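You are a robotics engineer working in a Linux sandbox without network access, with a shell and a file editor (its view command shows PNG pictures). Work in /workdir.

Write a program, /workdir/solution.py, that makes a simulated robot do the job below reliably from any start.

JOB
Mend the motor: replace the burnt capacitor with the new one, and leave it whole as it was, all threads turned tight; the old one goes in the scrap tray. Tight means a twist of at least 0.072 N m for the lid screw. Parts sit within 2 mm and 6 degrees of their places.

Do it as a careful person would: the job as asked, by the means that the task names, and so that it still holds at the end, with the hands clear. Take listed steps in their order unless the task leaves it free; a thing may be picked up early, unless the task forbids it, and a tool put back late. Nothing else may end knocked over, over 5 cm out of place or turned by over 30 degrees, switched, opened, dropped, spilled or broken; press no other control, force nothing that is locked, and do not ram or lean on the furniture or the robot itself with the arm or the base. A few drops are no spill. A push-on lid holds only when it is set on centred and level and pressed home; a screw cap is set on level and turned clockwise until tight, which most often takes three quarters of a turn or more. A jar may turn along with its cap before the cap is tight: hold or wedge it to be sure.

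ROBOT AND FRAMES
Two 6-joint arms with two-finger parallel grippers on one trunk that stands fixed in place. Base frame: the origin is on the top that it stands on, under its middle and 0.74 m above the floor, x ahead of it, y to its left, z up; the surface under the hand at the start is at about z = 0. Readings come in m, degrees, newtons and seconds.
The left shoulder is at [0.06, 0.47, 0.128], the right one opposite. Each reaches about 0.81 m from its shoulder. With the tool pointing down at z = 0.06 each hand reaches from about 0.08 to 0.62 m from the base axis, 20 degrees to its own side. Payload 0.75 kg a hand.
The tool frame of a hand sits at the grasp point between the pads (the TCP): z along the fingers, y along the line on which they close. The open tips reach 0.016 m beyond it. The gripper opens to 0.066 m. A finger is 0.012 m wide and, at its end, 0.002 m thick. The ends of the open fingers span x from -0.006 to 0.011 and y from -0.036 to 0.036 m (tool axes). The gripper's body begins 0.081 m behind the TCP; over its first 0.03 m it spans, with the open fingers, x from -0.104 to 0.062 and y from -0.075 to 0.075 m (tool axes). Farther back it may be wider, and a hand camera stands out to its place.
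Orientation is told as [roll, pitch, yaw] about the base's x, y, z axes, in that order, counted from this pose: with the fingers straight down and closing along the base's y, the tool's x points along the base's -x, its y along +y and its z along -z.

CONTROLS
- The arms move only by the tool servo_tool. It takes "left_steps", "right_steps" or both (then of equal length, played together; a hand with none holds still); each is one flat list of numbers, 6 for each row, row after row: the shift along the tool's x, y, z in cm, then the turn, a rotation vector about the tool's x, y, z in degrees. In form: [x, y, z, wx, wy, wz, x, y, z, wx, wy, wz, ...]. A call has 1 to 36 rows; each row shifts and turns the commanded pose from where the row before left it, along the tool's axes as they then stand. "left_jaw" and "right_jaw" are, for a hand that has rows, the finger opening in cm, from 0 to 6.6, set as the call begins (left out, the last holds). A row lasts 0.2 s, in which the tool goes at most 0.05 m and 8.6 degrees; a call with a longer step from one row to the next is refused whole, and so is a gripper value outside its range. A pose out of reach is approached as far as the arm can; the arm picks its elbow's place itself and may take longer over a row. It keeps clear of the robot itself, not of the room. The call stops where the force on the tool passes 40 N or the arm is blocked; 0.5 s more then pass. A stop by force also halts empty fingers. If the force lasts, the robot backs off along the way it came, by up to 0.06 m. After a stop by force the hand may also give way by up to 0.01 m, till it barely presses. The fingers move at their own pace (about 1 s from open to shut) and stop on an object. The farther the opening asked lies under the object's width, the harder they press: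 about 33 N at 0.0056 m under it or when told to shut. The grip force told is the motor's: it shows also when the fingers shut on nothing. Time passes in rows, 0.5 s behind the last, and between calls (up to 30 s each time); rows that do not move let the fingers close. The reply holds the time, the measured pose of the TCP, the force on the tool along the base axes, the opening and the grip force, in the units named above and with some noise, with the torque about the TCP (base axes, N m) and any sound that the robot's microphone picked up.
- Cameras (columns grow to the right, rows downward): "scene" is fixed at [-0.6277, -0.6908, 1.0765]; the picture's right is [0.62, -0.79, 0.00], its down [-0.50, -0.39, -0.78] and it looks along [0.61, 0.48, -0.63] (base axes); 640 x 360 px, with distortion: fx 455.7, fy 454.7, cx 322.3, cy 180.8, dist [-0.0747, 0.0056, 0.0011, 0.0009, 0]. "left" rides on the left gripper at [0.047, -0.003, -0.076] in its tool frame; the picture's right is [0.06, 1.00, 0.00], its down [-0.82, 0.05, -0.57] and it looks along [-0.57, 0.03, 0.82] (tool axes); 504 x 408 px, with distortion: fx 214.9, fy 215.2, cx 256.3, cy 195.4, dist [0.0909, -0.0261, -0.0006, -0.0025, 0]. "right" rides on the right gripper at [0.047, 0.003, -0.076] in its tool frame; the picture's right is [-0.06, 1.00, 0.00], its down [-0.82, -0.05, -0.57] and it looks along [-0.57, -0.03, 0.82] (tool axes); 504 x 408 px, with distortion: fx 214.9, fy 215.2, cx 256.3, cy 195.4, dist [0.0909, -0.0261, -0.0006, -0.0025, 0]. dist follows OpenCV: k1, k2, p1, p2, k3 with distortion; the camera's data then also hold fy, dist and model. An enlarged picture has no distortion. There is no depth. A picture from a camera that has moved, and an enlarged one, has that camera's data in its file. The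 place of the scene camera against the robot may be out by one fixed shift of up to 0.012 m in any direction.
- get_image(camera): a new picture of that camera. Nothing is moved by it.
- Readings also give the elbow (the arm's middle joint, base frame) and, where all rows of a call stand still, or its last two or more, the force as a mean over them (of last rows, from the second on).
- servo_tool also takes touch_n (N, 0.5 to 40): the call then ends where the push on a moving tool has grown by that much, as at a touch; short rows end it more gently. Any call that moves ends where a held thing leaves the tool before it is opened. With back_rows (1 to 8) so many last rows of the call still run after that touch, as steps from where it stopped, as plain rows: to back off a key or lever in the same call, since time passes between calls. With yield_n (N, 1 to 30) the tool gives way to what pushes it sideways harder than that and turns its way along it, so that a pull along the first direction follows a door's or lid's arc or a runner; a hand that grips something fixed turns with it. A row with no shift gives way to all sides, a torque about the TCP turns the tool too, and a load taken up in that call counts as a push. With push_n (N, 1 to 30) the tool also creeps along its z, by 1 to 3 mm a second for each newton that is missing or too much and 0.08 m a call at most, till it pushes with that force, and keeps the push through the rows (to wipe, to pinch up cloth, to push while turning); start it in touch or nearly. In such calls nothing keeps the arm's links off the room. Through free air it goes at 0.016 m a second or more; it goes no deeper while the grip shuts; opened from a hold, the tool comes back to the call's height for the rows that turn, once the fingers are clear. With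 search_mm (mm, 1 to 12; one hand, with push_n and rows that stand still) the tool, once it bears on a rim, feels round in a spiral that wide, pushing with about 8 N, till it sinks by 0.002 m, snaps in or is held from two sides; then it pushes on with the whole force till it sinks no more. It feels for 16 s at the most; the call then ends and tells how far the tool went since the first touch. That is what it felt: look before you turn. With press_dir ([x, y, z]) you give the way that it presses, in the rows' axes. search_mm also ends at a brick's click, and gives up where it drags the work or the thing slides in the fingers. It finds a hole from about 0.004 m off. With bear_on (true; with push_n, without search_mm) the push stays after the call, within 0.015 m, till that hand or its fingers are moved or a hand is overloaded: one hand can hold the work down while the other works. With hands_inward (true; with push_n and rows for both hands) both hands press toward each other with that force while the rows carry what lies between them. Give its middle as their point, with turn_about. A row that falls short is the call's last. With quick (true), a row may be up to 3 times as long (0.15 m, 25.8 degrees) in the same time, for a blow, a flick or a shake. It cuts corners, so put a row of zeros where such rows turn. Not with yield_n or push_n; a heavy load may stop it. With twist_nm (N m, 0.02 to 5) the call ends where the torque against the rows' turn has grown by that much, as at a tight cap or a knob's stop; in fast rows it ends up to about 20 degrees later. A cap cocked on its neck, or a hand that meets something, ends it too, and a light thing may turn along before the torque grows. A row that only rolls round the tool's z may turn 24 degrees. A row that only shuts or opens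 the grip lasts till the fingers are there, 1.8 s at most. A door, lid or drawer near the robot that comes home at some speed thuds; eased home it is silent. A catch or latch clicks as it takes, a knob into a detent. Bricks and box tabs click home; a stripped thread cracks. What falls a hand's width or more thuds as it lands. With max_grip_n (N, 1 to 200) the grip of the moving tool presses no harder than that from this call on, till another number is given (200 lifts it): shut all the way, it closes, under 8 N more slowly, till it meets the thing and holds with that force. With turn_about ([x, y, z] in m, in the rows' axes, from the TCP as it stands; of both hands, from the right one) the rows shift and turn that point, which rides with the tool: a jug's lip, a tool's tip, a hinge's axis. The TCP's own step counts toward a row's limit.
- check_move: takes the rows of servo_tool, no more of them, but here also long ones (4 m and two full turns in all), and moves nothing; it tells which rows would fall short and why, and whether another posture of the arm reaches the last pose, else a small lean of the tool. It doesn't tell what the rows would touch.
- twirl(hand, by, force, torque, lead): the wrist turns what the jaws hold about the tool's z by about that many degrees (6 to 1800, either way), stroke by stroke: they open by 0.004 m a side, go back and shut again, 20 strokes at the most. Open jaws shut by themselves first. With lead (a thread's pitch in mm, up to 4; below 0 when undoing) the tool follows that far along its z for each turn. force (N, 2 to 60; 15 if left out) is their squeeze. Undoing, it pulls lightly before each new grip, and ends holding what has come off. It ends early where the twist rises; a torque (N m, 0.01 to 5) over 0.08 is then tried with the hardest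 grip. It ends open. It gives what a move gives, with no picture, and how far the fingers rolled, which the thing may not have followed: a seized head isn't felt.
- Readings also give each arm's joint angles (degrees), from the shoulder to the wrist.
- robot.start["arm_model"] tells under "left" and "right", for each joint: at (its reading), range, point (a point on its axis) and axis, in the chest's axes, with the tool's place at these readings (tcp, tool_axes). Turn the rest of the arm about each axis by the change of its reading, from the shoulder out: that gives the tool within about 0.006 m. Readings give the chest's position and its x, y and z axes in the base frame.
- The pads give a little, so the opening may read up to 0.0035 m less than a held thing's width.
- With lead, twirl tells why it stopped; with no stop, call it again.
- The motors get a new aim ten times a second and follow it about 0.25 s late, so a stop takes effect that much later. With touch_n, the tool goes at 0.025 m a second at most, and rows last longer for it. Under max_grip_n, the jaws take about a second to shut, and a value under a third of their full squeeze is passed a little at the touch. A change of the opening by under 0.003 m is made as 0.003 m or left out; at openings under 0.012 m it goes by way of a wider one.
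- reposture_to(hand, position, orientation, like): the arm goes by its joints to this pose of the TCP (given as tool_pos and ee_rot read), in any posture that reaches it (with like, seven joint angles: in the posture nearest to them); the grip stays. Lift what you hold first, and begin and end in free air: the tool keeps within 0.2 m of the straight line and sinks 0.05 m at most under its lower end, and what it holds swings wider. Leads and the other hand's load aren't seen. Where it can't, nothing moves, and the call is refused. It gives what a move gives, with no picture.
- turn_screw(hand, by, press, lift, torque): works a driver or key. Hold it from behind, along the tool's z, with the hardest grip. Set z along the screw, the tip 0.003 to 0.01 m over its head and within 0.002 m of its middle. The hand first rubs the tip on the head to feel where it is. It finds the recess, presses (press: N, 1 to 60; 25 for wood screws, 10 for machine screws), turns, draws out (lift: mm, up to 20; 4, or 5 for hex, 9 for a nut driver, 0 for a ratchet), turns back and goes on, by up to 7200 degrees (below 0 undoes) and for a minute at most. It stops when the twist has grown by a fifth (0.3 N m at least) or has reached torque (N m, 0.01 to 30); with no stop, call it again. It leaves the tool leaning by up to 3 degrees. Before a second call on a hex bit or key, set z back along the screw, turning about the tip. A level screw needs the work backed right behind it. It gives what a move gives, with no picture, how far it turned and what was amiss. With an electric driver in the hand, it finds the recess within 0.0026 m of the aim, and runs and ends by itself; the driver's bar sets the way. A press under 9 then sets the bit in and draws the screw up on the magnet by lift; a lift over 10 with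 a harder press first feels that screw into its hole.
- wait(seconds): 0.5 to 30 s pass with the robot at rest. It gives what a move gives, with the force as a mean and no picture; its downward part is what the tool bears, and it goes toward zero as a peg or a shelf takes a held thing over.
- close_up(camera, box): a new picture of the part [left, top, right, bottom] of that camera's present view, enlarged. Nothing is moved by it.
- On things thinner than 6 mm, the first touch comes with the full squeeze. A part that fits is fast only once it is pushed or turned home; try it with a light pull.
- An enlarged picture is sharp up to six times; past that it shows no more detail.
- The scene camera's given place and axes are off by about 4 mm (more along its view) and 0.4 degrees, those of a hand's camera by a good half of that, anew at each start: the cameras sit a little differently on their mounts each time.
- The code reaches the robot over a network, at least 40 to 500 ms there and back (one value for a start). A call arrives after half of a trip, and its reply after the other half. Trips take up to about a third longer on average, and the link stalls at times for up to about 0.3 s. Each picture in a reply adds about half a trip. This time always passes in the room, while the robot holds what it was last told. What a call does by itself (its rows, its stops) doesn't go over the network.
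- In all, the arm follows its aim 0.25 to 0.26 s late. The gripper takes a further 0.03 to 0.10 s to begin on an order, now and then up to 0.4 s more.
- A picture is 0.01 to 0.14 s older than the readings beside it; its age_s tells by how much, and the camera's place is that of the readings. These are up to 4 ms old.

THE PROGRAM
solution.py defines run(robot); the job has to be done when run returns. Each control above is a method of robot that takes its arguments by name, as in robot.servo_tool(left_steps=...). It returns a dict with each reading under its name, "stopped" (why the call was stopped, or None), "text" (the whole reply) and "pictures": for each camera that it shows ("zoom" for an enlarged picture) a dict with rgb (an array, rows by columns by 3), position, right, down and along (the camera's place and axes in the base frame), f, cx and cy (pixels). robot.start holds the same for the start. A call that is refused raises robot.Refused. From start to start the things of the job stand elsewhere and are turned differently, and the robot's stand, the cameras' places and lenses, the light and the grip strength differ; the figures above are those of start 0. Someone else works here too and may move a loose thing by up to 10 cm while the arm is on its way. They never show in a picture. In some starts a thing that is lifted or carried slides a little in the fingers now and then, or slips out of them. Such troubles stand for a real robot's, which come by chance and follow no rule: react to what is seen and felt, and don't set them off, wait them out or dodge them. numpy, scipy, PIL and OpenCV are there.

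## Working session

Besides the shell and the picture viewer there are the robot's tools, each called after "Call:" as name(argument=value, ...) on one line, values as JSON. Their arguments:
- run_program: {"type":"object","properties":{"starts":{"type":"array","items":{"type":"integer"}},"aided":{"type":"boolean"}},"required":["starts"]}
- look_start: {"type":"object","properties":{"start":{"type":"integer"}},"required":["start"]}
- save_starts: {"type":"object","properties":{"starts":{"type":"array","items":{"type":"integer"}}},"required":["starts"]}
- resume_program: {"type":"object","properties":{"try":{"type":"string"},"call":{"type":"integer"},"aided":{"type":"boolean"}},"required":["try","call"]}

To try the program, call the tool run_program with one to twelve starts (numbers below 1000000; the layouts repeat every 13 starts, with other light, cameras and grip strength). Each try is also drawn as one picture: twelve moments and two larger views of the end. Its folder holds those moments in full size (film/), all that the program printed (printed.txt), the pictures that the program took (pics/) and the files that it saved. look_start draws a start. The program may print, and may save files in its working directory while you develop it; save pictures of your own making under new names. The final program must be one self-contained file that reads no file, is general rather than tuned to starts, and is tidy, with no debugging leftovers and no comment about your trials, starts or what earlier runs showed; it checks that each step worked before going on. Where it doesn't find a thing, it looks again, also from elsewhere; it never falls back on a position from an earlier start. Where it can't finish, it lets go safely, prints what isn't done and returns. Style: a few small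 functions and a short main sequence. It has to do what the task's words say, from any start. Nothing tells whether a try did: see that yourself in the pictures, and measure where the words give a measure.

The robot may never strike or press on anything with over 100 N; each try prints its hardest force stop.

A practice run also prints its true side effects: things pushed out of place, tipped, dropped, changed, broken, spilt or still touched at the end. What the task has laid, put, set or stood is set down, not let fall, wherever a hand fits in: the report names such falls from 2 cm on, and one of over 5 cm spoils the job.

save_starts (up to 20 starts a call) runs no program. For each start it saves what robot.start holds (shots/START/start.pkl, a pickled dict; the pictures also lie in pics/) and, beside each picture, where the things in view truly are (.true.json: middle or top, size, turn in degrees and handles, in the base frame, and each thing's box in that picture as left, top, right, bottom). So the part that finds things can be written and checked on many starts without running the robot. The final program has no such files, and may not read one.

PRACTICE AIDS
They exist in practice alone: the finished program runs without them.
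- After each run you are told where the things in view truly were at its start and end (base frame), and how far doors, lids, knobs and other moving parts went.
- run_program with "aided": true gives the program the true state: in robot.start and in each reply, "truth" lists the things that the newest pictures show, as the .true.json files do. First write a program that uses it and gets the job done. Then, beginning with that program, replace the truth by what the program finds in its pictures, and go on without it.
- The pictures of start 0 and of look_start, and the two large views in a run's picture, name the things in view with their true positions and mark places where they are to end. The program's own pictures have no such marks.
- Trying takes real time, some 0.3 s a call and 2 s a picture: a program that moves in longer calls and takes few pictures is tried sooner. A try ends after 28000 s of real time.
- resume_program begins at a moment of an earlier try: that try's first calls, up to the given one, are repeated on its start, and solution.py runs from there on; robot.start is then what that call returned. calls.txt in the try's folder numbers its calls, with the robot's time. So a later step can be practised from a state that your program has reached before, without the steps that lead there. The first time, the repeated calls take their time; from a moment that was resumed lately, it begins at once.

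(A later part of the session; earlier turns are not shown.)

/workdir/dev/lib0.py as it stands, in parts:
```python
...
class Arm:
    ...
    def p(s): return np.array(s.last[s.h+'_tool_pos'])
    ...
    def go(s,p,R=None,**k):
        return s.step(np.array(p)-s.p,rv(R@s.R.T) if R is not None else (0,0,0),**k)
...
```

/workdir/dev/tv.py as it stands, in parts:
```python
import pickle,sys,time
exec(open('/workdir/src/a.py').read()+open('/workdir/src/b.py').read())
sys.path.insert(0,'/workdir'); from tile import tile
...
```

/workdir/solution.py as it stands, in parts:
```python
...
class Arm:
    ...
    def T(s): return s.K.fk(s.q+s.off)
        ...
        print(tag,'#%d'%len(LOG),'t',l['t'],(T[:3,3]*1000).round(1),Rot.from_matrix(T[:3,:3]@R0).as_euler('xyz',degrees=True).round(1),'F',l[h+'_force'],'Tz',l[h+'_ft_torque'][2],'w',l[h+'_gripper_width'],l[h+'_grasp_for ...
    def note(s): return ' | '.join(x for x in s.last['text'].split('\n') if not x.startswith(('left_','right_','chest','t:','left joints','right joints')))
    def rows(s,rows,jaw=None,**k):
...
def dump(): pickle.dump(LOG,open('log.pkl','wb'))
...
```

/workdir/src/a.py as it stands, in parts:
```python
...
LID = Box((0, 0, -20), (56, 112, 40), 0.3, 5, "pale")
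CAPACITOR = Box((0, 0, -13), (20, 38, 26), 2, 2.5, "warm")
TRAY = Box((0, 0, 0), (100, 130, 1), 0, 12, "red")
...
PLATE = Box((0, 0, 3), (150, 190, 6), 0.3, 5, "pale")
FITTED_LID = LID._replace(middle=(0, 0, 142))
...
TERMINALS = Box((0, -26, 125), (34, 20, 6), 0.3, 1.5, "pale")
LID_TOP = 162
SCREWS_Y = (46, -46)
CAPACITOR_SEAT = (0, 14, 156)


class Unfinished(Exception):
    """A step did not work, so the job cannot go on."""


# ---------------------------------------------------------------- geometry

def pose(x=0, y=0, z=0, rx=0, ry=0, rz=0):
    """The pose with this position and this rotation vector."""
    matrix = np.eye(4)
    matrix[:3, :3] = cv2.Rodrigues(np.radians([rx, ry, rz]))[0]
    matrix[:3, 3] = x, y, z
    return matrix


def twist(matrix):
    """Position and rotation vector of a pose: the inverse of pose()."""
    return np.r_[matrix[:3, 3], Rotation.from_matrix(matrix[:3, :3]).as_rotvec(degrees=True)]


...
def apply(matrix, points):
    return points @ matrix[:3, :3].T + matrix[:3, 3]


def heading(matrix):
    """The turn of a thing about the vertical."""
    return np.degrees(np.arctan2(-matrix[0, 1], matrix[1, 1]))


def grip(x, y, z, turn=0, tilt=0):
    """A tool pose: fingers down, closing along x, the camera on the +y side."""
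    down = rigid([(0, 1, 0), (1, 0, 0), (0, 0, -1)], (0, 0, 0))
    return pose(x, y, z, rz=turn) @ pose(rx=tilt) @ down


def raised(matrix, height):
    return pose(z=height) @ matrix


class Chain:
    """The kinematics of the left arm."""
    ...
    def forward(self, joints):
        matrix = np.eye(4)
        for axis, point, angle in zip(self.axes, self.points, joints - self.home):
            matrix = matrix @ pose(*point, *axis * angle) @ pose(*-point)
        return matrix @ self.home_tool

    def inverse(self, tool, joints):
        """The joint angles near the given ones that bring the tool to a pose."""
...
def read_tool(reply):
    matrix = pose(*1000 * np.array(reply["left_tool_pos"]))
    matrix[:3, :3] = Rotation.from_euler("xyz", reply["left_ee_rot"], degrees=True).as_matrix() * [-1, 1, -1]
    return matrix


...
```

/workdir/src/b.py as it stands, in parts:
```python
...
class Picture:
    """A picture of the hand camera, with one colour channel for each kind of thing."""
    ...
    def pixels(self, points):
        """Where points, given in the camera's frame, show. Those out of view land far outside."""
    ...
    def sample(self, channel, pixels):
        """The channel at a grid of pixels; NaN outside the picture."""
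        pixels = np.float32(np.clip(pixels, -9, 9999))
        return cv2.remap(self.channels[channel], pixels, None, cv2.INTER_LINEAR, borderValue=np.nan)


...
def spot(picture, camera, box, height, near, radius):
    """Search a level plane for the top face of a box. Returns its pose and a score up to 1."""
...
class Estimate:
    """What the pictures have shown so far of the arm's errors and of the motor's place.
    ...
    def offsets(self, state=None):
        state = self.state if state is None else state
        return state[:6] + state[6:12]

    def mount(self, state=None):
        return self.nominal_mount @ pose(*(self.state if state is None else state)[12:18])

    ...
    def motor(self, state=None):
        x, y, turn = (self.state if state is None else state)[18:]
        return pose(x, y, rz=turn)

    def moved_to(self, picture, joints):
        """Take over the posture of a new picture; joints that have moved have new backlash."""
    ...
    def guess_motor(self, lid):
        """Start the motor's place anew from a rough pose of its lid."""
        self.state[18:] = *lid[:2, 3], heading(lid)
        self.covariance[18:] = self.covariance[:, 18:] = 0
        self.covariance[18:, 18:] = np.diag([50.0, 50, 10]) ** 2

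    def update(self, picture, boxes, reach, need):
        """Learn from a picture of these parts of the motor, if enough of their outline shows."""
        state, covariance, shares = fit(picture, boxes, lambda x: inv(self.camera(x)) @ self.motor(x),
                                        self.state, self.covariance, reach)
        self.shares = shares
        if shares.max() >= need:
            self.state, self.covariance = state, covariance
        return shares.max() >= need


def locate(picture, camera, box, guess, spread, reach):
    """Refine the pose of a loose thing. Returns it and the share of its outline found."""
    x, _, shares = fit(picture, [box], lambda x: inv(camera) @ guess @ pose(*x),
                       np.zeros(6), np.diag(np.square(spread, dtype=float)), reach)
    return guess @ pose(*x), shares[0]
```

```bash
cd /workdir; df -h . | tail -1; du -sh runs; head -30 runs/033_start105/calls.txt | cut -c1-150; awk '/^def run/{f=1} f' runs/014_start3/solution.py | cut -c1-200;  awk '/^def run/{f=1} f' runs/015_start3/solution.py | cut -c1-200 | head -20; cut -c1-330 runs/014_start3/printed.txt | head -20; python3 - <<'E'
import pickle
L=pickle.load(open('/workdir/runs/033_start105/log.pkl','rb'))
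for i in (1,3): print(L[i][0],[k for k in L[i][2]], L[i][2]['text'][:600])
E
```

```text
/dev/vda        252G  2.0G   80G   3% /
486M	runs
1 2.8 s servo_tool
2 3.9 s wait
3 4.0 s get_image
4 5.1 s servo_tool
5 6.2 s wait
6 6.3 s get_image
7 7.4 s servo_tool
8 8.5 s wait
9 8.6 s get_image
10 10.2 s servo_tool
11 10.3 s get_image
12 12.8 s servo_tool
13 12.9 s get_image
14 14.7 s servo_tool
15 14.8 s get_image
16 17.3 s servo_tool
17 17.4 s get_image
18 18.5 s servo_tool
19 19.6 s wait
20 19.8 s get_image
21 21.0 s servo_tool
22 22.1 s wait
23 22.2 s get_image
24 22.4 s check_move
25 22.5 s check_move
26 22.6 s check_move
27 22.7 s check_move
28 23.8 s servo_tool
29 24.9 s wait
30 25.0 s get_image
def run(robot):
  try:
    L=Arm(robot,'left',START); L.off=np.array(OFF); y0=0.1
    L.call('wait',seconds=0.5); L.show()
    L.rows(np.zeros((3,6)),push_n=15,search_mm=4); L.show('search'); tr(L,'new capacitor'); L.zoom([176,40,336,240])
    L.call('wait',seconds=0.5); L.show()
  finally: dump()
def run(robot):
  try:
    L=Arm(robot,'left',START); L.off=np.array(OFF); y0=0.1
    L.call('wait',seconds=0.5); L.show()
    for i in range(12):
        L.rows([[0,0,0.1,0,0,0]]*3+[[0]*6]*2); L.show('push')
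        if L.last['stopped'] or L.F[2]>36: break
    tr(L,'new capacitor')
    L.rows([[0,0,-0.3*(i+1)/8,0,0,0]]*8); L.show('back')
    L.jaw(0.034); L.show(); tr(L,'new capacitor'); L.zoom([176,40,336,240])
    L.move(down(0.14,y0+0.014,0.2),v=0.01); L.show(); tr(L,'new capacitor'); L.zoom([176,40,336,240])
  finally: dump()
 #1 t 375.8 [138.3 111.7 167.3] [ -0.2  -0.5 -90.4] F [-1.9, -2.1, 8.9] Tz 0.01 w 0.0188 33.3 
search #2 t 388.1 [138.2 111.8 163.5] [  0.   -1.4 -90.2] F [-0.3, -1.8, 1.0] Tz 0.04 w 0.0188 33.0 the left tool went since the first touch: [-0.0002, 0.0002, -0.0041] | stopped in row 3 (left hand): it sank and bears again, or is held from two sides; the commanded pose is now the measured one
  truth [('new capacitor', [0.14, 0.115, 0.142], -90.0, 2, [0.125, 0.16])]
 #5 t 389.4 [138.2 111.8 163.5] [  0.   -1.4 -90.2] F [0.6, -0.2, 1.4] Tz 0.02 w 0.0188 33.0 
servo_tool ['stopped', 'text', 't', 'left_tool_pos', 'left_ee_rot', 'left_force', 'left_ft_torque', 'left_gripper_width', 'left_grasp_force', 'left_joint angles', 'left_elbow', 'right_tool_pos', 'right_ee_rot', 'right_force', 'right_ft_torque', 'right_gripper_width', 'right_grasp_force', 'right_joint angles', 'right_elbow', "left joints allow a turn about the tool's z of", 'chest position', 'chest axes', 'truth', 'pictures'] t: 2.8
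left_tool_pos: [0.1609, 0.1288, 0.3141]
left_ee_rot: [0.1, 1.3, -89.4]
left_force: [-1.6, 3.4, -3.4]
left_ft_torque: [-0.05, -0.03, 0.03]
left_gripper_width: 0.0661
left_grasp_force: 0.1
left_joint angles: [73.8, 2.7, 0.0, 70.1, -0.5, 108.4, -15.8]
left_elbow: [0.0809, 0.3992, 0.4249]
right_tool_pos: [0.3004, -0.4697, 0.3539]
right_ee_rot: [-0.1, 0.4, 0.0]
right_force: [0.3, 0.6, -0.7]
right_ft_torque: [0.0, -0.08, 0.03]
right_gripper_width: 0.0661
right_grasp_force: 0.1
right_joint angles: [0.1, -17.3, 0.0, 83.4, -0.1, 114.4, 0.1]
right_elbow: [0.0278, -0.4703, 0.432]
left joints allow
get_image ['stopped', 'text', 'taken', 'truth', 'pictures'] taken
```

```bash
cd /workdir; python3 - <<'E'
s=open('src/a.py').read()
s=s.replace('''CAPACITOR_SEAT = (0, 14, 156)

''','''CAPACITOR_SEAT = (0, 14, 156)
RACK_TOP = 50
TIGHT = 0.072  # N m

FINGER_TIPS = 16  # beyond the grasp point
WIDE_OPEN = 66

''')
open('src/a.py','w').write(s)
s=open('src/b.py').read()
s=s.replace('''        self.shares = shares
        if shares.max() >= need:
            self.state, self.covariance = state, covariance
        return shares.max() >= need
''','''        seen = np.all(shares >= need)
        if seen:
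            self.state, self.covariance = state, covariance
        return seen

    def touched(self, joints, height):
        """Learn from a touch that has shown the true height of the tool."""
        def level(state):
            return self.chain.forward(joints + self.offsets(state))[2, 3]
        slope = np.array([level(self.state + d) - level(self.state) for d in 0.01 * np.eye(21)]) / 0.01
        gain = self.covariance @ slope / (slope @ self.covariance @ slope + 0.5)
        self.state = self.state + gain * (height - level(self.state))
        self.covariance = self.covariance - np.outer(gain, slope @ self.covariance)
''')
open('src/b.py','w').write(s)
E
cat > src/c.py <<'E'

# ---------------------------------------------------------------- the arm

class Arm:
    """The left arm. Friction leaves each joint PLAY behind its command, which moves allow for."""

    PLAY = np.array([0.08, 0.9, 0.36, 0.15, 0.22, 0.08])
    SHOULDER = np.array([0, 1, 0, 0, 0, 0])

    def __init__(self, robot):
        self.robot, self.reply = robot, robot.start
        self.chain = Chain(robot.start)
        self.estimate = Estimate(self.chain, robot.start)
        self.lead = np.zeros(6)

    def joints(self):
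        return self.chain.inverse(read_tool(self.reply), np.array(self.reply["left_joint angles"])[Chain.JOINTS])

    def tool(self):
        return self.chain.forward(self.joints() + self.estimate.offsets())

    def joints_for(self, tool, near):
        return self.chain.inverse(tool, near + self.estimate.offsets()) - self.estimate.offsets()

    def opening(self):
        return 1000 * self.reply["left_gripper_width"]

    def torque(self):
        """The torque about the fingers' axis that resists a clockwise turn."""
        return -read_tool(self.reply)[:3, 2] @ self.reply["left_ft_torque"]

    def send(self, rows, jaw=None, **options):
        if jaw is not None:
            options["left_jaw"] = jaw / 10
        steps = np.reshape(rows, (-1, 6)) * [0.1, 0.1, 0.1, 1, 1, 1]
        self.reply = self.robot.servo_tool(left_steps=steps.ravel().tolist(), **options)
        if "commanded pose is now the measured" in self.reply["text"]:
            self.lead = np.zeros(6)

    def command(self, path, **options):
        """Play a path of joint commands as steps from its first entry."""
        tools = [self.chain.forward(joints) for joints in path]
        self.send([twist(inv(a) @ b) for a, b in zip(tools, tools[1:])], **options)

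    def jaw(self, opening):
        self.send(np.zeros(6), jaw=opening)

    def roll_to(self, angle, jaw=None, pause=0):
        """Turn the wrist alone to an angle; rising angles are clockwise from above."""
        turn = self.joints()[5] - angle
        count = int(abs(turn) / 23.9) + 1
        self.send([np.zeros(6)] * pause + [(0, 0, 0, 0, 0, turn / count)] * count, jaw)

    def move(self, target, step=25, **options):
        """Move in a straight line, by at most `step` a row."""
        joints, start = self.joints(), self.tool()
        shift, turn = target[:3, 3] - start[:3, 3], twist(target @ inv(start))[3:]
        count = min(int(max(norm(shift) / step, norm(turn) / 5.5)) + 1, 36)
        path = [joints + self.lead]
        for share in np.arange(1, count + 1) / count:
            waypoint = pose(*start[:3, 3] + share * shift, *share * turn) @ pose(*-start[:3, 3]) @ start
            change = self.joints_for(waypoint, joints) - joints
            self.lead = np.where(abs(change) > 0.04 / count, np.sign(change) * self.PLAY, self.lead)
            joints = joints + change
            path.append(joints + self.lead)
        self.command(path, **options)

    def rise(self, height, **options):
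        tool = self.tool()
        if tool[2, 3] < height:
            self.move(raised(tool, height - tool[2, 3]), **options)

    def travel(self, target, jaw=None):
        """Go to a pose by a way that leads over the motor and clear of it."""
        clear = LID_TOP + 55
        self.rise(clear - 5)
        self.move(raised(target, max(clear - target[2, 3], 0)), jaw=jaw)
        if target[2, 3] < clear:
            self.move(target)

    def above(self, target, height):
        """The pose from which the shoulder alone brings the tool down on a target."""
        joints = self.joints_for(target, self.joints())
        return self.chain.forward(joints + self.estimate.offsets() - self.SHOULDER * height / self.lever(joints))

    def lever(self, joints):
        """How far the tool sinks for each degree of the shoulder."""
        return self.chain.forward(joints)[2, 3] - self.chain.forward(joints + self.SHOULDER)[2, 3]

    def settle(self, target, tolerance):
        """Correct the tool's place till it is within a tolerance sideways, then slacken the joints."""
        for _ in range(10):
            miss = twist(inv(target) @ self.tool())
            if norm(miss[:2]) < tolerance and abs(miss[2]) < 3 and norm(miss[3:]) < tolerance + 0.3:
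                break
            self.move(target, step=4)
        slack = self.lead * np.where(self.SHOULDER, 1, 0.3)
        self.command([self.joints() + self.lead, self.joints() + slack])
        self.lead = slack

    def sink(self, height):
        """Lower the tool by the shoulder alone. Returns False if it lands on something first."""
        joints, excess = self.joints(), 0
        lever = self.lever(joints)
        while self.tool()[2, 3] > height + 0.8 and excess * lever < 6:
            step = np.clip(0.6 * (self.tool()[2, 3] - height), 1, 5) / lever
            self.command([joints, joints + self.SHOULDER * (step + self.PLAY - self.lead)])
            self.lead[1] = self.PLAY[1]
            excess += step - (self.joints() - joints)[1]
            joints = self.joints()
        self.command([joints, joints - self.SHOULDER * (max(excess, 0) + self.lead)])
        self.lead[1] = 0
        return excess * lever < 6

    def look(self):
        """A picture taken at rest; the estimate takes over its posture."""
        self.reply = self.robot.wait(seconds=0.5)
        picture = Picture(self.robot.get_image(camera="left")["pictures"]["left"])
        self.estimate.moved_to(picture, self.joints())
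        return picture

    def camera(self):
        return self.estimate.camera()

    def at_motor(self, x, y, z, turn=0, tilt=0):
        return self.estimate.motor() @ grip(x, y, z, turn, tilt)

E
cat > src/d.py <<'E'

# ---------------------------------------------------------------- finding things

def find_motor(arm):
    """Find the motor, and learn the arm's errors from views of it with the wrist rolled."""
    estimate = arm.estimate
    arm.rise(300, jaw=WIDE_OPEN)
    for x, y in ((160, 150), (200, 0), (160, 280)):
        arm.move(grip(x, y, 320))
        picture = arm.look()
        estimate.guess_motor(spot(picture, arm.camera(), LID, LID_TOP, (x, y - 40), 200)[0])
        if estimate.update(picture, [FITTED_LID], 8, need=0.6):
            arm.move(arm.at_motor(0, 50, 260))
            if estimate.update(arm.look(), [FITTED_LID, PLATE], 12, need=0.6):
                break
    else:
        raise Unfinished("the motor was not found")
    arm.move(arm.at_motor(0, 0, 240))
    for angle in (-15, -105, 75, 155):
        arm.roll_to(angle)
        estimate.update(arm.look(), [FITTED_LID, PLATE], 8, need=(0.6, 0))
    arm.roll_to(-15)


def find_near(arm, box, near, radius):
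    """The pose of an upright thing in the present view, or None."""
    picture = arm.look()
    guess = spot(picture, arm.camera(), box, near[2, 3], near[:2, 3], radius)[0]
    found, share = locate(picture, arm.camera(), box, guess, (5, 5, 3, 0.7, 0.7, 5), 5)
    return found if share > 0.55 else None


def find(arm, box, near, view, jaw=None):
    """Search for a thing around a place, then go to its `view` till it is seen to stay put."""
    for shift in ((0, 0, 0), (0, 40, 80), (70, 0, 60), (0, -60, 60), (0, 100, 100)):
        place = pose(*shift) @ near
        for _ in range(4):
            arm.travel(pose(*place[:3, 3]) @ view, jaw)
            found = find_near(arm, box, pose(*place[:2, 3], near[2, 3]), 130)
            if found is None:
                break
            if norm(found[:3, 3] - place[:3, 3]) < 25:
                return pose(*found[:2, 3], near[2, 3], rz=heading(found))
            place = found
    raise Unfinished("a part was not found")


def held_pose(arm, picture, box, held):
    """Refine the pose of the held thing in the tool's frame."""
    found, share = locate(picture, arm.estimate.mount(), box, held, (1, 3, 3, 3, 1, 1), 8)
    return found


def free_place(arm):
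    """The plainest patch of table beside the motor, to park the lid on."""
    arm.travel(arm.at_motor(90, -70, 260))
    picture = arm.look()
    patch = np.dstack([*np.meshgrid(np.arange(-50, 51, 2), np.arange(-75, 76, 2)), np.zeros((76, 51))])
    places = [arm.estimate.motor() @ pose(x, y) for x, y in ((145, -90), (145, -50), (200, -70), (145, 0), (220, 0))]
    for place in places:
        colour = picture.sample("green", picture.pixels(apply(inv(arm.camera()) @ place, patch)))
        if np.mean(abs(colour - np.nanmedian(colour)) > 0.12) < 0.03:
            return raised(place, LID.size[2])
    raise Unfinished("there is no room to put the lid down")


# ---------------------------------------------------------------- handling

def take(arm, target, height, width):
    """Come down on a thing and grip it."""
    arm.settle(arm.above(target, height), 1)
    arm.sink(target[2, 3])
    arm.jaw(0)
    if abs(arm.opening() + 1 - width) > 2.5:
        raise Unfinished("the fingers did not get hold of a part")


def set_down(arm, target, jaw):
    """Lower what is held till it rests near the target, and let go."""
    arm.travel(raised(target, 25))
    arm.sink(target[2, 3] - 15)
    arm.jaw(jaw)


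# ---------------------------------------------------------------- screws

STROKE = 155


def reach_screw(arm, y):
    """Put the open fingers around the head of a screw, their tips on the lid."""
    arm.travel(arm.at_motor(0, y, LID_TOP + 45), jaw=WIDE_OPEN)
    arm.estimate.update(arm.look(), [FITTED_LID, PLATE], 5, need=(0.25, 0))
    arm.jaw(18)
    target = arm.at_motor(0, y, LID_TOP + FINGER_TIPS)
    arm.move(arm.above(target, 12), step=8)
    arm.settle(arm.above(target, 8), 0.7)
    if arm.sink(target[2, 3] - 9):
        raise Unfinished("the lid was not felt beside a screw")
    arm.estimate.touched(arm.joints(), target[2, 3])


def stroke(arm, way):
    """Turn a screw by one full swing of the wrist: clockwise if way is 1, back if it is -1."""
    arm.roll_to(way * STROKE, jaw=17, pause=3)
    arm.roll_to(-way * STROKE, jaw=0, pause=5)
    if not 6 < arm.opening() < 10:
        raise Unfinished("the fingers missed a screw")


def leave_screw(arm):
    arm.jaw(18)
    arm.rise(LID_TOP + 45, step=8)
    arm.roll_to(-15)


def undo_screw(arm, y):
    reach_screw(arm, y)
    for _ in range(6):
        stroke(arm, -1)
    leave_screw(arm)


def mean_torque(arm, jaw):
    arm.jaw(jaw)
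    readings = []
    for _ in range(16):
        arm.send((0, 0, 0, 0, 0, 4))
        readings.append(arm.torque())
    return np.mean(readings[2:])


def tighten_screw(arm, y):
    reach_screw(arm, y)
    for _ in range(5):
        stroke(arm, 1)
    arm.roll_to(STROKE, jaw=17, pause=3)
    idle = mean_torque(arm, 17)
    for _ in range(3):
        mean_torque(arm, 0)
    leave_screw(arm)


# ---------------------------------------------------------------- lid and capacitors

LID_GRIP = grip(0, 20, -11)
CAPACITOR_GRIP = grip(0, -2.5, -4, tilt=-12)


def park_lid(arm):
    place = free_place(arm)
    arm.travel(arm.at_motor(0, 20, LID_TOP + 50), jaw=WIDE_OPEN)
    arm.estimate.update(arm.look(), [FITTED_LID, PLATE], 5, need=(0.25, 0))
    target = arm.estimate.motor() @ pose(z=LID_TOP) @ LID_GRIP
    take(arm, target, 32, LID.size[0])
    arm.move(raised(arm.tool(), 14), step=2)
    if arm.tool()[2, 3] < target[2, 3] + 7:
        raise Unfinished("the lid does not come off")
    set_down(arm, place @ LID_GRIP, WIDE_OPEN)
    return place


def look_into_box(arm):
    arm.travel(arm.at_motor(0, -10, 215))
    arm.estimate.update(arm.look(), [PLATE, TERMINALS], 5, need=(0.3, 0))


def scrap_old_capacitor(arm):
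    look_into_box(arm)
    arm.jaw(34)
    target = arm.estimate.motor() @ pose(*CAPACITOR_SEAT) @ grip(0, -2.5, -4)
    take(arm, target, 25, CAPACITOR.size[0])
    arm.move(raised(arm.tool(), 36), step=2)
    tray = find(arm, TRAY, pose(170, 310, 30), grip(0, 0, 200))
    set_down(arm, grip(*tray[:2, 3], 33), 34)


def fit_new_capacitor(arm):
    near = arm.estimate.motor() @ pose(16, -183, RACK_TOP)
    found = find(arm, CAPACITOR, near, grip(0, 5, 70, tilt=-12), WIDE_OPEN)
    arm.move(arm.above(found @ CAPACITOR_GRIP, 30))
    found, share = locate(arm.look(), arm.camera(), CAPACITOR, found, (3, 3, 2, 0.7, 0.7, 2), 8)
    found = pose(*found[:3, 3], rz=heading(found))
    arm.jaw(34)
    take(arm, found @ CAPACITOR_GRIP, 25, CAPACITOR.size[0])
    held = inv(CAPACITOR_GRIP)
    arm.move(raised(arm.tool(), 25), step=4)
    arm.travel(arm.at_motor(0, -25, 200, tilt=-12))
    picture = arm.look()
    arm.estimate.update(picture, [PLATE], 5, need=0.3)
    held = held_pose(arm, picture, CAPACITOR, held)
    target = arm.estimate.motor() @ pose(*CAPACITOR_SEAT) @ inv(held)
    arm.move(arm.above(target, 22), step=10)
    arm.settle(arm.above(target, 17), 0.7)
    arm.look()
    arm.sink(target[2, 3])
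    arm.look()
    down = (arm.tool()[:3, :3].T @ (0, 0, -1)).tolist()
    arm.send(np.zeros((3, 6)), push_n=15, search_mm=4, press_dir=down)
    arm.look()
    arm.send(np.zeros((15, 6)), push_n=30, press_dir=down)
    arm.look()
    arm.jaw(34)
    look_into_box(arm)


def refit_lid(arm, place):
    found = find(arm, LID, place, grip(0, 20, 110), WIDE_OPEN)
    take(arm, found @ LID_GRIP, 32, LID.size[0])
    held = inv(LID_GRIP)
    arm.travel(arm.estimate.motor() @ pose(z=LID_TOP + 45) @ inv(held))
    for height in (22, 16, None):
        picture = arm.look()
        arm.estimate.update(picture, [PLATE], 5, need=0.15)
        held = held_pose(arm, picture, LID, held)
        target = arm.estimate.motor() @ pose(z=LID_TOP + 6.5) @ inv(held)
        if height:
            arm.settle(arm.above(target, height - 6.5), 0.6)
    arm.sink(target[2, 3])
    arm.look()
    arm.jaw(WIDE_OPEN)
    arm.rise(LID_TOP + 60, step=8)
    arm.estimate.update(arm.look(), [FITTED_LID, PLATE], 5, need=(0.25, 0))


def run(robot):
    arm = Arm(robot)
    try:
        find_motor(arm)
        for y in SCREWS_Y:
            undo_screw(arm, y)
        place = park_lid(arm)
        scrap_old_capacitor(arm)
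        fit_new_capacitor(arm)
        refit_lid(arm, place)
        for y in SCREWS_Y:
            tighten_screw(arm, y)
    except (Unfinished, robot.Refused) as problem:
        print("Not done:", problem)
    arm.rise(280)
E
cat > dev/wrap.py <<'E'


# ======== development harness
import pickle as _pk, traceback as _tb, functools as _ft
np.set_printoptions(precision=2,suppress=True,linewidth=200)
_LOG=[]; _NOTES=[]; _EST=[]
def _slim(r):
    r=dict(r)
    if 'pictures' in r: r['pictures']={k:{a:b for a,b in p.items() if a!='rgb'} for k,p in r['pictures'].items()}
    return r
def note(*a): _NOTES.append('#%d '%(len(_LOG)-1)+' '.join(str(x) for x in a))
class _Robot:
    def __init__(s,r): s._r=r; s.start=r.start; s.Refused=r.Refused; _LOG.append(('start',{},_slim(r.start)))
    def __getattr__(s,n):
        def f(**k):
            r=getattr(s._r,n)(**k); _LOG.append((n,k,_slim(r)))
            x=' | '.join(x for x in r['text'].split('\n') if not x.startswith(('left_','right_','chest','t:','left joints','right joints','taken')))
            if x and n!='get_image': note('   TEXT',x[:260])
            return r
        return f
_ARM=[]
def _state():
    a=_ARM[0]; T=inv(a.estimate.motor())@a.tool()
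    return 't%.0f %s %s F%s w%.1f'%(a.reply['t'],T[:3,3].round(1),twist(T@inv(grip(0,0,0)))[3:].round(1),a.reply['left_force'],a.opening())
def _fmt(x):
    if isinstance(x,np.ndarray) and x.shape==(4,4): return str(twist(x).round(1))
    if isinstance(x,tuple): return '('+' '.join(_fmt(y) for y in x)+')'
    if isinstance(x,float): return '%.3f'%x
    return str(x)
def _trace(owner,name,state=True):
    g=globals(); f=g[name] if owner is None else getattr(owner,name)
    @_ft.wraps(f)
    def w(*a,**k):
        n=len(_LOG); r=f(*a,**k); note(name,'(%d)'%(len(_LOG)-n),'' if r is None else _fmt(r),_state() if state else ''); return r
    if owner is None: g[name]=w
    else: setattr(owner,name,w)
_fit=fit
def fit(picture,boxes,view,mean,covariance,*a,**k):
    r=_fit(picture,boxes,view,mean,covariance,*a,**k)
    _EST.append((len(_LOG)-1,[tuple(b) for b in boxes],view(mean),view(r[0]),r[2]))
    note('  fit',[b.size[0] for b in boxes],r[2].round(2),'moved',twist(inv(view(mean))@view(r[0])).round(1)); return r
_init=Arm.__init__
def _i(s,*a): _init(s,*a); _ARM[:]=[s]
Arm.__init__=_i
for _n in ('settle','sink','jaw'): _trace(Arm,_n)
for _n in ('spot','held_pose','find_near','find','free_place','mean_torque'):
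    if _n in globals(): _trace(None,_n,False)
for _n in ('find_motor','reach_screw','stroke','undo_screw','tighten_screw','park_lid','scrap_old_capacitor','fit_new_capacitor','refit_lid'):
    if _n in globals(): _trace(None,_n)
_run=run
def run(robot):
    try: (dev_run if 'dev_run' in globals() else _run)(_Robot(robot))
    except Exception as e:
        note(_tb.format_exc()); print('EXC',repr(e)[:150])
    finally:
        e=_ARM[0].estimate if _ARM else None
        if e: note('state',e.state)
        open('notes.txt','w').write('\n'.join(_NOTES)+'\n'); _pk.dump((_LOG,_EST),open('log.pkl','wb'))
E
cat > mk.sh <<'E'
#!/bin/sh
cd /workdir; cat src/a.py src/b.py src/c.py src/d.py $1 dev/wrap.py > solution.py; python3 -c "import solution"
E
chmod +x mk.sh; ./mk.sh; python3 - <<'E'
import pickle,numpy as np
L=pickle.load(open('/workdir/runs/032_start3/log.pkl','rb'))
for n,k,r in L[-44::4]: print(n,k.get('left_steps'),r['left_joint angles'][6],r['left_ft_torque'])
E
```

```text
servo_tool [0.0, 0.0, 0.0, 0.0, 0.0, 0.0] 89.1 [0.08, 0.01, 0.01]
servo_tool [0.0, 0.0, 0.0, 0.0, 0.0, 0.0] 74.0 [0.02, 0.0, 0.01]
servo_tool [0.0, 0.0, 0.0, 0.0, 0.0, -3.0] 82.4 [0.14, 0.06, -0.06]
servo_tool [0.0, 0.0, 0.0, 0.0, 0.0, -3.0] 94.6 [0.06, 0.04, -0.04]
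servo_tool [0.0, 0.0, 0.0, 0.0, 0.0, -3.0] 106.8 [0.17, 0.04, -0.07]
servo_tool [0.0, 0.0, 0.0, 0.0, 0.0, -3.0] 118.6 [0.15, 0.08, 0.01]
servo_tool [0.0, 0.0, 0.0, 0.0, 0.0, 3.0] 113.1 [-0.03, -0.05, 0.04]
servo_tool [0.0, 0.0, 0.0, 0.0, 0.0, 3.0] 101.2 [-0.11, -0.04, 0.01]
servo_tool [0.0, 0.0, 0.0, 0.0, 0.0, 3.0] 89.2 [-0.1, -0.01, 0.08]
servo_tool [0.0, 0.0, 0.0, 0.0, 0.0, 3.0] 77.5 [-0.05, -0.02, 0.09]
servo_tool [0.0, 0.0, 0.0, 0.0, 0.0, 3.0] 65.3 [0.09, 0.0, 0.06]
```

```bash
cd /workdir; sed -i 's/rising angles are clockwise from above/falling angles turn it clockwise/' src/c.py; ./mk.sh
```

```text
(no output)
```

Call:
run_program(starts=[200,201,202], aided=true)

```text
start 200: the program ran to its end; ended at 588 s after 374 calls; force stops 1, the hardest at 41 N; side effects: none; picture: runs/034_start200/film.png
truly, at the start (base frame, m): terminal box lid middle [0.14, 0.1, 0.142], turned -90.0 degrees; new capacitor middle [0.156, -0.083, 0.034], turned -90.0 degrees; scrap top [0.037, 0.287, 0.004], turned -117.0 degrees; leaflet middle [0.334, 0.425, 0.133], turned -88.0 degrees; returned motor middle [0.14, 0.092, 0.072], turned -90.0 degrees; scrap tray middle [0.037, 0.287, 0.015], turned -117.0 degrees
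truly, at the end (base frame, m): terminal box lid middle [0.14, 0.1, 0.142], turned -90.0 degrees; lid screw middle [0.14, 0.054, 0.149], turned -72.0 degrees; burnt capacitor middle [0.022, 0.298, 0.014], turned -99.0 degrees; scrap top [0.037, 0.287, 0.004], turned -117.0 degrees; returned motor middle [0.14, 0.092, 0.072], turned -90.0 degrees; stubby screwdriver middle [-0.041, -0.114, 0.017], turned 88.0 degrees; scrap tray middle [0.037, 0.287, 0.015], turned -117.0 degrees
Not done: the fingers missed a screw

start 201: the program ran to its end; ended at 572 s after 426 calls; force stops 0; side effects: none; picture: runs/034_start201/film.png
truly, at the start (base frame, m): terminal box lid middle [0.14, 0.1, 0.142], turned -90.0 degrees; new capacitor middle [0.156, -0.083, 0.034], turned -90.0 degrees; scrap top [0.194, 0.303, 0.004], turned -80.0 degrees; leaflet middle [0.417, 0.333, 0.133], turned -94.0 degrees; scrap tray middle [0.194, 0.303, 0.015], turned -80.0 degrees; returned motor middle [0.14, 0.092, 0.072], turned -90.0 degrees
truly, at the end (base frame, m): terminal box lid middle [0.14, 0.1, 0.142], turned -90.0 degrees; lid screw middle [0.14, 0.054, 0.149], turned -31.0 degrees; scrap top [0.194, 0.303, 0.004], turned -80.0 degrees; returned motor middle [0.14, 0.092, 0.072], turned -90.0 degrees; stubby screwdriver middle [0.031, -0.157, 0.017], turned 110.0 degrees; scrap tray middle [0.194, 0.303, 0.015], turned -80.0 degrees; leaflet middle [0.417, 0.333, 0.133], turned -94.0 degrees

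start 202: the program ran to its end; ended at 663 s after 439 calls; force stops 0; side effects: none; picture: runs/034_start202/film.png
truly, at the start (base frame, m): terminal box lid middle [0.14, 0.1, 0.142], turned -90.0 degrees; new capacitor middle [0.156, -0.083, 0.034], turned -90.0 degrees; scrap top [0.209, 0.351, 0.004], turned -100.0 degrees; leaflet middle [0.436, 0.286, 0.133], turned -82.0 degrees; scrap tray middle [0.209, 0.351, 0.015], turned -100.0 degrees; returned motor middle [0.14, 0.092, 0.072], turned -90.0 degrees
truly, at the end (base frame, m): terminal box lid middle [0.14, 0.1, 0.142], turned -90.0 degrees; lid screw middle [0.14, 0.054, 0.149], turned -52.0 degrees; burnt capacitor middle [0.22, 0.362, 0.014], turned -89.0 degrees; scrap top [0.209, 0.351, 0.004], turned -100.0 degrees; returned motor middle [0.14, 0.092, 0.072], turned -90.0 degrees; stubby screwdriver middle [0.05, -0.101, 0.017], turned 84.0 degrees; scrap tray middle [0.209, 0.351, 0.015], turned -100.0 degrees; leaflet middle [0.436, 0.286, 0.133], turned -82.0 degrees
```

```bash
cd /workdir; cut -c1-190 runs/034_start201/notes.txt
```

```text
#3 spot (0) ([141.9 110.4 162.    0.    0.    5. ] 0.863) 
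#3   fit [56] [1.] moved [-2.6  1.7 -0.9  1.2  0.9 -2.3]
#6   fit [56, 150] [0.93 0.8 ] moved [-0.2  1.9 -0.2  0.2  0.3  0.1]
#10   fit [56, 150] [0.96 0.54] moved [-1.4  0.1 -0.5  0.1 -0.   0. ]
#13   fit [56, 150] [0.91 0.34] moved [ 1.3  0.5  0.1  0.1 -0.1  0.1]
#16   fit [56, 150] [0.98 0.18] moved [ 0.1  0.4 -0.2  0.1 -0.2  0. ]
#19   fit [56, 150] [0.95 0.53] moved [-0.1  0.3 -0.1 -0.   0.1  0. ]
#20 find_motor (20)  t23 [  1.4  -2.7 240.7] [-0.4 -0.1 -3.3] F[0.1, 2.9, -1.4] w66.0
#24   fit [56, 150] [0.93 0.79] moved [ 0.2  0.4 -0.3  0.  -0.   0.1]
#25 jaw (1)  t28 [ -1.   46.8 204.8] [0.3 0.4 0.4] F[-0.3, 1.8, 0.0] w18.6
#28 settle (2)  t30 [ -0.8  47.  185.3] [-1.5 -0.3 -0.1] F[0.8, 0.4, 1.9] w18.6
#32 sink (4) False t34 [ -0.   45.2 178.1] [-0.4 -0.1 -0.1] F[-0.1, -1.7, 0.6] w18.6
#32 reach_screw (12)  t34 [ -0.   45.2 178. ] [-0.4 -0.1 -0.1] F[-0.1, -1.7, 0.6] w18.6
#34 stroke (2)  t40 [  0.3  45.7 178.9] [ -0.3   0.5 165.8] F[0.4, 0.5, 1.5] w7.8
#36 stroke (2)  t49 [  0.3  45.9 179. ] [ -0.3   0.8 165.8] F[-1.7, 0.4, 1.0] w8.1
#38 stroke (2)  t58 [  0.2  45.8 179.4] [ -0.4   0.8 165.8] F[-0.9, 0.9, -0.3] w7.8
#40 stroke (2)  t66 [  0.3  46.  179.9] [ -0.6   0.8 165.2] F[-1.1, 2.0, 4.4] w7.8
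#42 stroke (2)  t74 [  0.5  46.  180.2] [ -0.7   0.9 165.4] F[0.7, 1.3, 4.2] w7.8
#44 stroke (2)  t83 [  0.4  46.  180.1] [ -0.5   0.9 165.6] F[0.7, 1.4, 0.6] w7.8
#45 jaw (1)  t84 [  0.2  46.  180. ] [ -0.4   1.1 166.1] F[0.2, -1.0, 1.2] w17.7
#47 undo_screw (27)  t87 [ -0.3  45.3 206. ] [-0.5 -0.1 -1.9] F[0.6, -0.8, -1.7] w17.7
#52   fit [56, 150] [0.55 0.41] moved [-0.3 -0.2 -0.2 -0.  -0.  -0. ]
#53 jaw (1)  t93 [  1.4 -47.  205.6] [ 0.2 -0.2  0.1] F[0.3, -0.6, 2.2] w18.0
#57 settle (3)  t96 [ -0.4 -45.3 188. ] [-1.2 -0.3  0. ] F[0.0, 3.0, -0.7] w18.0
#62 sink (5) False t101 [ -0.1 -46.  177.9] [ 0.4 -0.1  0. ] F[-0.5, 2.7, -2.2] w18.0
#62 reach_screw (15)  t101 [ -0.1 -46.  177.9] [ 0.4 -0.1  0. ] F[-0.5, 2.7, -2.2] w18.0
#64 stroke (2)  t108 [ -0.3 -46.5 178.8] [  0.1  -0.2 162.2] F[0.8, -1.8, 1.2] w7.8
#66 stroke (2)  t116 [  0.  -46.2 179.7] [ -0.1  -0.3 162.3] F[-0.9, 0.5, 1.6] w7.8
#68 stroke (2)  t124 [ -0.1 -46.6 180.7] [ -0.   -0.  162.8] F[0.4, -2.0, 3.3] w7.5
#70 stroke (2)  t133 [ -0.5 -46.6 181. ] [  0.1   0.2 162.1] F[0.6, -2.7, 3.8] w7.8
#72 stroke (2)  t141 [ -0.3 -46.2 180.7] [  0.1  -0.1 162.5] F[0.0, -2.1, 1.8] w7.8
#74 stroke (2)  t150 [ -0.3 -46.2 180.4] [  0.1  -0.1 162.2] F[0.4, -2.5, 2.7] w7.8
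#75 jaw (1)  t151 [  0.4 -46.7 180. ] [ -0.2   0.1 162.9] F[0.3, -2.8, 1.1] w17.7
#77 undo_screw (30)  t154 [  0.2 -46.4 206.2] [ 0.2 -0.  -5.5] F[0.4, -0.2, -0.6] w17.7
#81 free_place (4) [293.4  13.4  40.    0.    0.    0.7] 
#85   fit [56, 150] [0.93 0.63] moved [ 0.1  0.1 -0.2  0.1 -0.   0.1]
#87 settle (2)  t165 [ -1.5  22.7 183.3] [-4.9 -0.8  0.4] F[0.4, -2.6, -0.9] w66.0
#95 sink (8) True t172 [  0.2  19.4 149.9] [0.1 0.3 0.2] F[-0.1, -0.7, -1.7] w66.0
#96 jaw (1)  t173 [  0.1  19.4 150. ] [0.2 0.2 0.3] F[0.0, -0.3, -0.2] w54.9
#107 sink (7) False t186 [143.6 -66.6  29.2] [ 2.5  1.4 -0.2] F[-0.9, 1.8, -0.1] w54.9
#108 jaw (1)  t187 [143.5 -66.6  29.2] [ 2.5  1.4 -0.2] F[0.7, -1.1, -0.3] w66.0
#108 park_lid (31) [293.4  13.4  40.    0.    0.    0.7] t187 [143.5 -66.6  29.2] [ 2.5  1.4 -0.2] F[0.7, -1.1, -0.3] w66.0
#113   fit [150, 34] [0.49 0.78] moved [-0.2 -0.2  0.4 -0.  -0.  -0. ]
#114 jaw (1)  t195 [ -1.4  -9.4 213.9] [0.2 0.  0. ] F[0.0, -0.1, 1.2] w33.9
#116 settle (2)  t198 [ -0.3  13.8 178.8] [-4.1 -0.8  0.2] F[0.6, -3.6, -0.2] w33.9
#123 sink (7) True t204 [  0.4  11.5 152.2] [-0.1 -0.   0.2] F[-0.8, 0.6, -1.9] w33.9
#124 jaw (1)  t205 [  0.4  11.6 152.3] [-0.1 -0.   0.2] F[0.1, 2.0, 0.2] w18.9
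#125    TEXT heard: pop
#129 spot (0) ([199.3 305.   30.    0.    0.   10. ] 0.377) 
#129   fit [100] [0.78] moved [ 0.2 -0.1  1.4  0.2 -0.   0.8]
#129 find_near (2) [199.5 305.   31.4   0.2  -0.   10.8] 
#132 spot (0) ([199.5 305.   30.    0.    0.   10. ] 0.352) 
#132   fit [100] [0.81] moved [ 0.2 -0.8  1.7  0.   0.   0.7]
#132 find_near (2) [199.9 304.2  31.7   0.    0.   10.7] 
#132 find (7) [199.9 304.2  30.    0.    0.   10.7] 
#141 sink (7) False t225 [ 48.9 208.1  34.7] [ 4.8  4.  -0.7] F[1.5, -1.1, 13.8] w18.9
#142 jaw (1)  t226 [ 48.6 208.4  33.9] [ 4.6  3.9 -0.7] F[-0.1, -1.7, 0.8] w33.9
#142 scrap_old_capacitor (34)  t226 [ 48.6 208.4  33.9] [ 4.6  3.9 -0.7] F[-0.1, -1.7, 0.8] w33.9
#147 spot (0) ([165.6 -80.   50.    0.    0.   -5. ] 0.641) 
#147   fit [20] [0.93] moved [ 0.1 -1.7 -0.6  0.   0.2  5.4]
#147 find_near (2) [165.6 -81.7  49.4   0.    0.2   0.4] 
#147 find (5) [165.6 -81.7  50.    0.    0.    0.4] 
#150   fit [20] [0.95] moved [-0.1  0.4 -0.   0.1 -0.   0.5]
#151 jaw (1)  t238 [  16.2 -190.5   82.6] [-15.8  -0.8  -0.2] F[0.8, 0.9, 0.4] w33.9
#155 settle (4)  t242 [  17.3 -188.3   70.2] [-14.5  -0.5   0.3] F[0.2, -2.5, -1.1] w33.9
#162 sink (7) True t248 [  17.6 -185.4   46.4] [-12.2  -0.    0.3] F[0.0, -0.1, 0.5] w33.9
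#163 jaw (1)  t249 [  16.1 -185.8   46.4] [-12.2   0.1   0.2] F[0.4, -2.7, -0.1] w18.9
#169   fit [150] [0.31] moved [-0.2 -0.1  0.1 -0.   0.   0. ]
#169   fit [20] [0.74] moved [0.2 1.1 2.  2.6 0.  0.3]
#169 held_pose (0) [   2.3    0.2   -6.6 -119.9 -119.1   15.3] 
#174 settle (4)  t262 [ -0.1  11.6 165.7] [-17.3  -0.4  -0.5] F[-0.3, 1.4, 0.3] w18.9
#180 sink (4) False t266 [  0.3  10.6 159.5] [-16.3  -0.1  -0.3] F[-0.4, -0.2, 1.8] w18.9
#183    TEXT the left tool went since the first touch: [-0.0006, 0.0037, -0.0045] | stopped in row 3 (left hand): it sank and bears again, or is held from two sides; the commanded pose is no
#186    TEXT heard: snap
#189 jaw (1)  t290 [  2.   12.3 140. ] [-19.   -0.5   0.5] F[2.0, 4.1, 10.5] w33.3
#194   fit [150, 34] [0.47 0.72] moved [ 0.1  0.3  0.2  0.  -0.  -0. ]
#194 fit_new_capacitor (52)  t294 [  0.5 -11.6 214.2] [0.5 0.  0.1] F[-0.3, 1.6, 0.3] w33.9
#198 spot (0) ([291.4  17.4  40.    0.    0.    0. ] 0.942) 
#198   fit [56] [0.92] moved [ 0.2  0.2  0.8 -0.1  0.   0.1]
#198 find_near (2) [291.6  17.6  40.8  -0.1   0.    0.1] 
#198 find (4) [291.6  17.6  40.    0.    0.    0.1] 
#201 settle (3)  t306 [145.2 -69.8  60.2] [-3.8 -1.8 -0.4] F[-0.4, 2.2, 1.0] w65.7
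#209 sink (8) True t312 [142.1 -65.4  29.5] [-0.5 -0.1 -0.3] F[-1.4, 1.1, -0.7] w65.7
#210 jaw (1)  t314 [142.1 -65.5  29.6] [-0.5 -0.1 -0.3] F[-0.8, 1.9, 0.0] w54.9
#215   fit [150] [0.22] moved [ 0.2  0.4 -0.   0.1 -0.   0. ]
#215   fit [56] [0.83] moved [ 0.5 -0.2 -0.2  0.5 -0.1  0.5]
#215 held_pose (0) [ -20.2    0.5  -10.8 -127.6 -126.6    0.7] 
#220 settle (5)  t325 [ -0.9  21.9 174.7] [-2.8 -0.5 -0.4] F[-0.1, 2.3, -0.4] w54.9
#222   fit [150] [0.18] moved [ 0.3 -0.5  0.7 -0.1 -0.  -0. ]
#222   fit [56] [0.9] moved [ 0.  -0.  -0.   0.   0.1 -0. ]
#222 held_pose (0) [ -20.3    0.5  -10.7 -127.5 -126.5    0.5] 
#224 settle (2)  t328 [ -0.2  20.9 167. ] [-2.3 -0.4 -0.4] F[-0.3, 0.7, 0.0] w54.9
#226   fit [150] [0.17] moved [ 0.2 -0.4  0.6 -0.1 -0.  -0. ]
#226   fit [56] [0.9] moved [ 0.  0. -0.  0.  0.  0.]
#226 held_pose (0) [ -20.2    0.5  -10.7 -127.5 -126.5    0.5] 
#231 sink (5) True t334 [  0.   20.7 156.1] [-0.4  0.1 -0.4] F[-0.5, 2.0, -2.7] w54.9
#234 jaw (1)  t336 [  0.1  20.6 156.7] [-0.5  0.1 -0.4] F[0.6, -2.7, 0.0] w66.0
#237   fit [56, 150] [0.93 0.59] moved [-0.6 -0.2 -0.  -0.   0.   0. ]
#237 refit_lid (43)  t340 [  0.   19.4 223.3] [-0.7  0.  -0.4] F[0.7, -0.5, -2.9] w66.0
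#241   fit [56, 150] [0.93 0.79] moved [-0.1  0.4 -0.1  0.1 -0.   0.1]
#242 jaw (1)  t344 [ -0.4  48.  206.9] [-0.2  0.2  0.3] F[-0.4, -2.4, -0.4] w17.7
#245 settle (2)  t347 [ -0.8  46.8 185.2] [-1.6 -0.3 -0.1] F[-1.5, 1.2, 0.0] w17.7
#249 sink (4) False t350 [ -0.8  45.6 177.6] [-0.3 -0.2  0. ] F[0.8, -1.6, 1.2] w17.7
#249 reach_screw (12)  t350 [ -0.8  45.6 177.8] [-0.3 -0.2  0. ] F[0.8, -1.6, 1.2] w17.7
#251 stroke (2)  t358 [  0.3  45.6 178. ] [   0.2   -0.7 -141.8] F[2.1, -3.4, 0.3] w7.8
#253 stroke (2)  t366 [  0.2  45.8 178. ] [   0.2   -0.6 -141.4] F[0.8, 0.9, 0.5] w7.8
#255 stroke (2)  t375 [ -0.   45.9 178.1] [   0.1   -0.7 -141.7] F[0.4, -0.5, -0.8] w7.8
#257 stroke (2)  t383 [  0.3  45.6 177.8] [   0.1   -0.8 -141.4] F[1.5, -2.9, 0.4] w7.8
#259 stroke (2)  t392 [  0.3  46.  178.1] [   0.1   -0.8 -141.3] F[-0.7, 0.7, 0.0] w7.8
#261 jaw (1)  t396 [ -0.3  46.1 178.5] [ -0.3   0.5 165.9] F[0.5, 0.7, -0.9] w16.8
#277 mean_torque (17) 0.004 
#278 jaw (1)  t410 [ -0.9  45.5 179.4] [ -0.6   0.6 102.1] F[-0.1, -2.3, 1.9] w7.2
#294 mean_torque (17) 0.068 
#295 jaw (1)  t424 [ -2.9  48.6 179.2] [ 0.2  0.1 38. ] F[-4.3, 8.3, 1.4] w5.4
#301    TEXT stopped in row 1 (left hand): the held thing left the tool; the commanded pose is now the measured one
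#311 mean_torque (17) 0.028 
#312 jaw (1)  t438 [ -5.   48.4 179.1] [ -0.1   0.5 -22. ] F[-0.1, 0.3, 0.8] w0.0
#328 mean_torque (17) 0.025 
#329 jaw (1)  t452 [ -5.5  54.1 182.4] [  0.2   0.7 -85.9] F[-2.7, 17.3, 8.6] w15.0
#331 tighten_screw (94)  t455 [ -5.   48.9 204.4] [-0.2  0.1 -4.3] F[-0.3, 1.8, -2.9] w18.0
#336   fit [56, 150] [0.54 0.39] moved [-0.4  0.6 -0.3  0.1  0.  -0. ]
#337 jaw (1)  t461 [ -0.6 -48.1 206. ] [-0.   0.3  0.2] F[1.4, -5.1, 1.3] w17.7
#339 settle (1)  t463 [  0.1 -44.2 188.8] [-1.1 -0.1  0.2] F[0.9, -1.7, -0.5] w17.7
#343 sink (4) False t466 [  0.7 -46.1 178.2] [-0.1 -0.1  0.2] F[0.2, -3.4, 0.9] w17.7
#343 reach_screw (12)  t466 [  0.7 -46.1 178.1] [-0.1 -0.1  0.2] F[0.2, -3.4, 0.9] w17.7
#345 stroke (2)  t473 [  0.1 -46.2 178.3] [   0.1   -0.1 -144.6] F[1.2, -3.1, 0.9] w7.8
#347 stroke (2)  t482 [  0.  -46.  178.3] [  -0.1   -0.  -144.1] F[-0.1, -2.6, 1.3] w7.8
#349 stroke (2)  t490 [ -0.2 -45.8 178.2] [  -0.1   -0.  -144.8] F[-0.8, -0.5, -0.6] w7.8
#351 stroke (2)  t499 [  0.1 -46.1 178.7] [  -0.1   -0.3 -144.1] F[0.2, -3.4, -0.2] w7.8
#353 stroke (2)  t507 [  0.1 -45.8 179.4] [  -0.    -0.3 -143.9] F[0.6, -2.2, -0.5] w7.5
#355 jaw (1)  t512 [  0.1 -45.5 180. ] [ -0.1   0.3 162.7] F[0.2, -0.8, 0.0] w17.4
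#371 mean_torque (17) 0.009 
#372 jaw (1)  t526 [  0.3 -45.8 180.8] [-0.6  0.2 99.1] F[0.1, 0.4, 0.6] w7.2
#388 mean_torque (17) 0.006 
#389 jaw (1)  t540 [ -2.2 -43.4 180.9] [ 0.2  0.  35. ] F[-3.0, 7.5, 0.6] w6.3
#393    TEXT stopped in row 1 (left hand): the held thing left the tool; the commanded pose is now the measured one
#405 mean_torque (17) 0.004 
#406 jaw (1)  t554 [ -4.6 -43.2 181. ] [  0.2   0.5 -29. ] F[-0.5, 1.7, -0.9] w0.0
#422 mean_torque (17) 0.031 
#423 jaw (1)  t568 [ -4.  -39.8 180.1] [  0.8   1.2 -92.9] F[-0.4, 9.0, 4.8] w15.9
#425 tighten_screw (94)  t571 [ -3.9 -42.9 205.4] [ 0.6  0.3 -7.1] F[0.7, 0.1, -2.5] w18.0
#426 state [ -0.02  -0.34   0.09  -0.63  -1.5   -2.35  -0.04  -0.    -0.04   0.01  -0.04  -0.01   0.23  -0.19   1.27   0.03   0.04   0.07 147.13 101.97   0.65]
```

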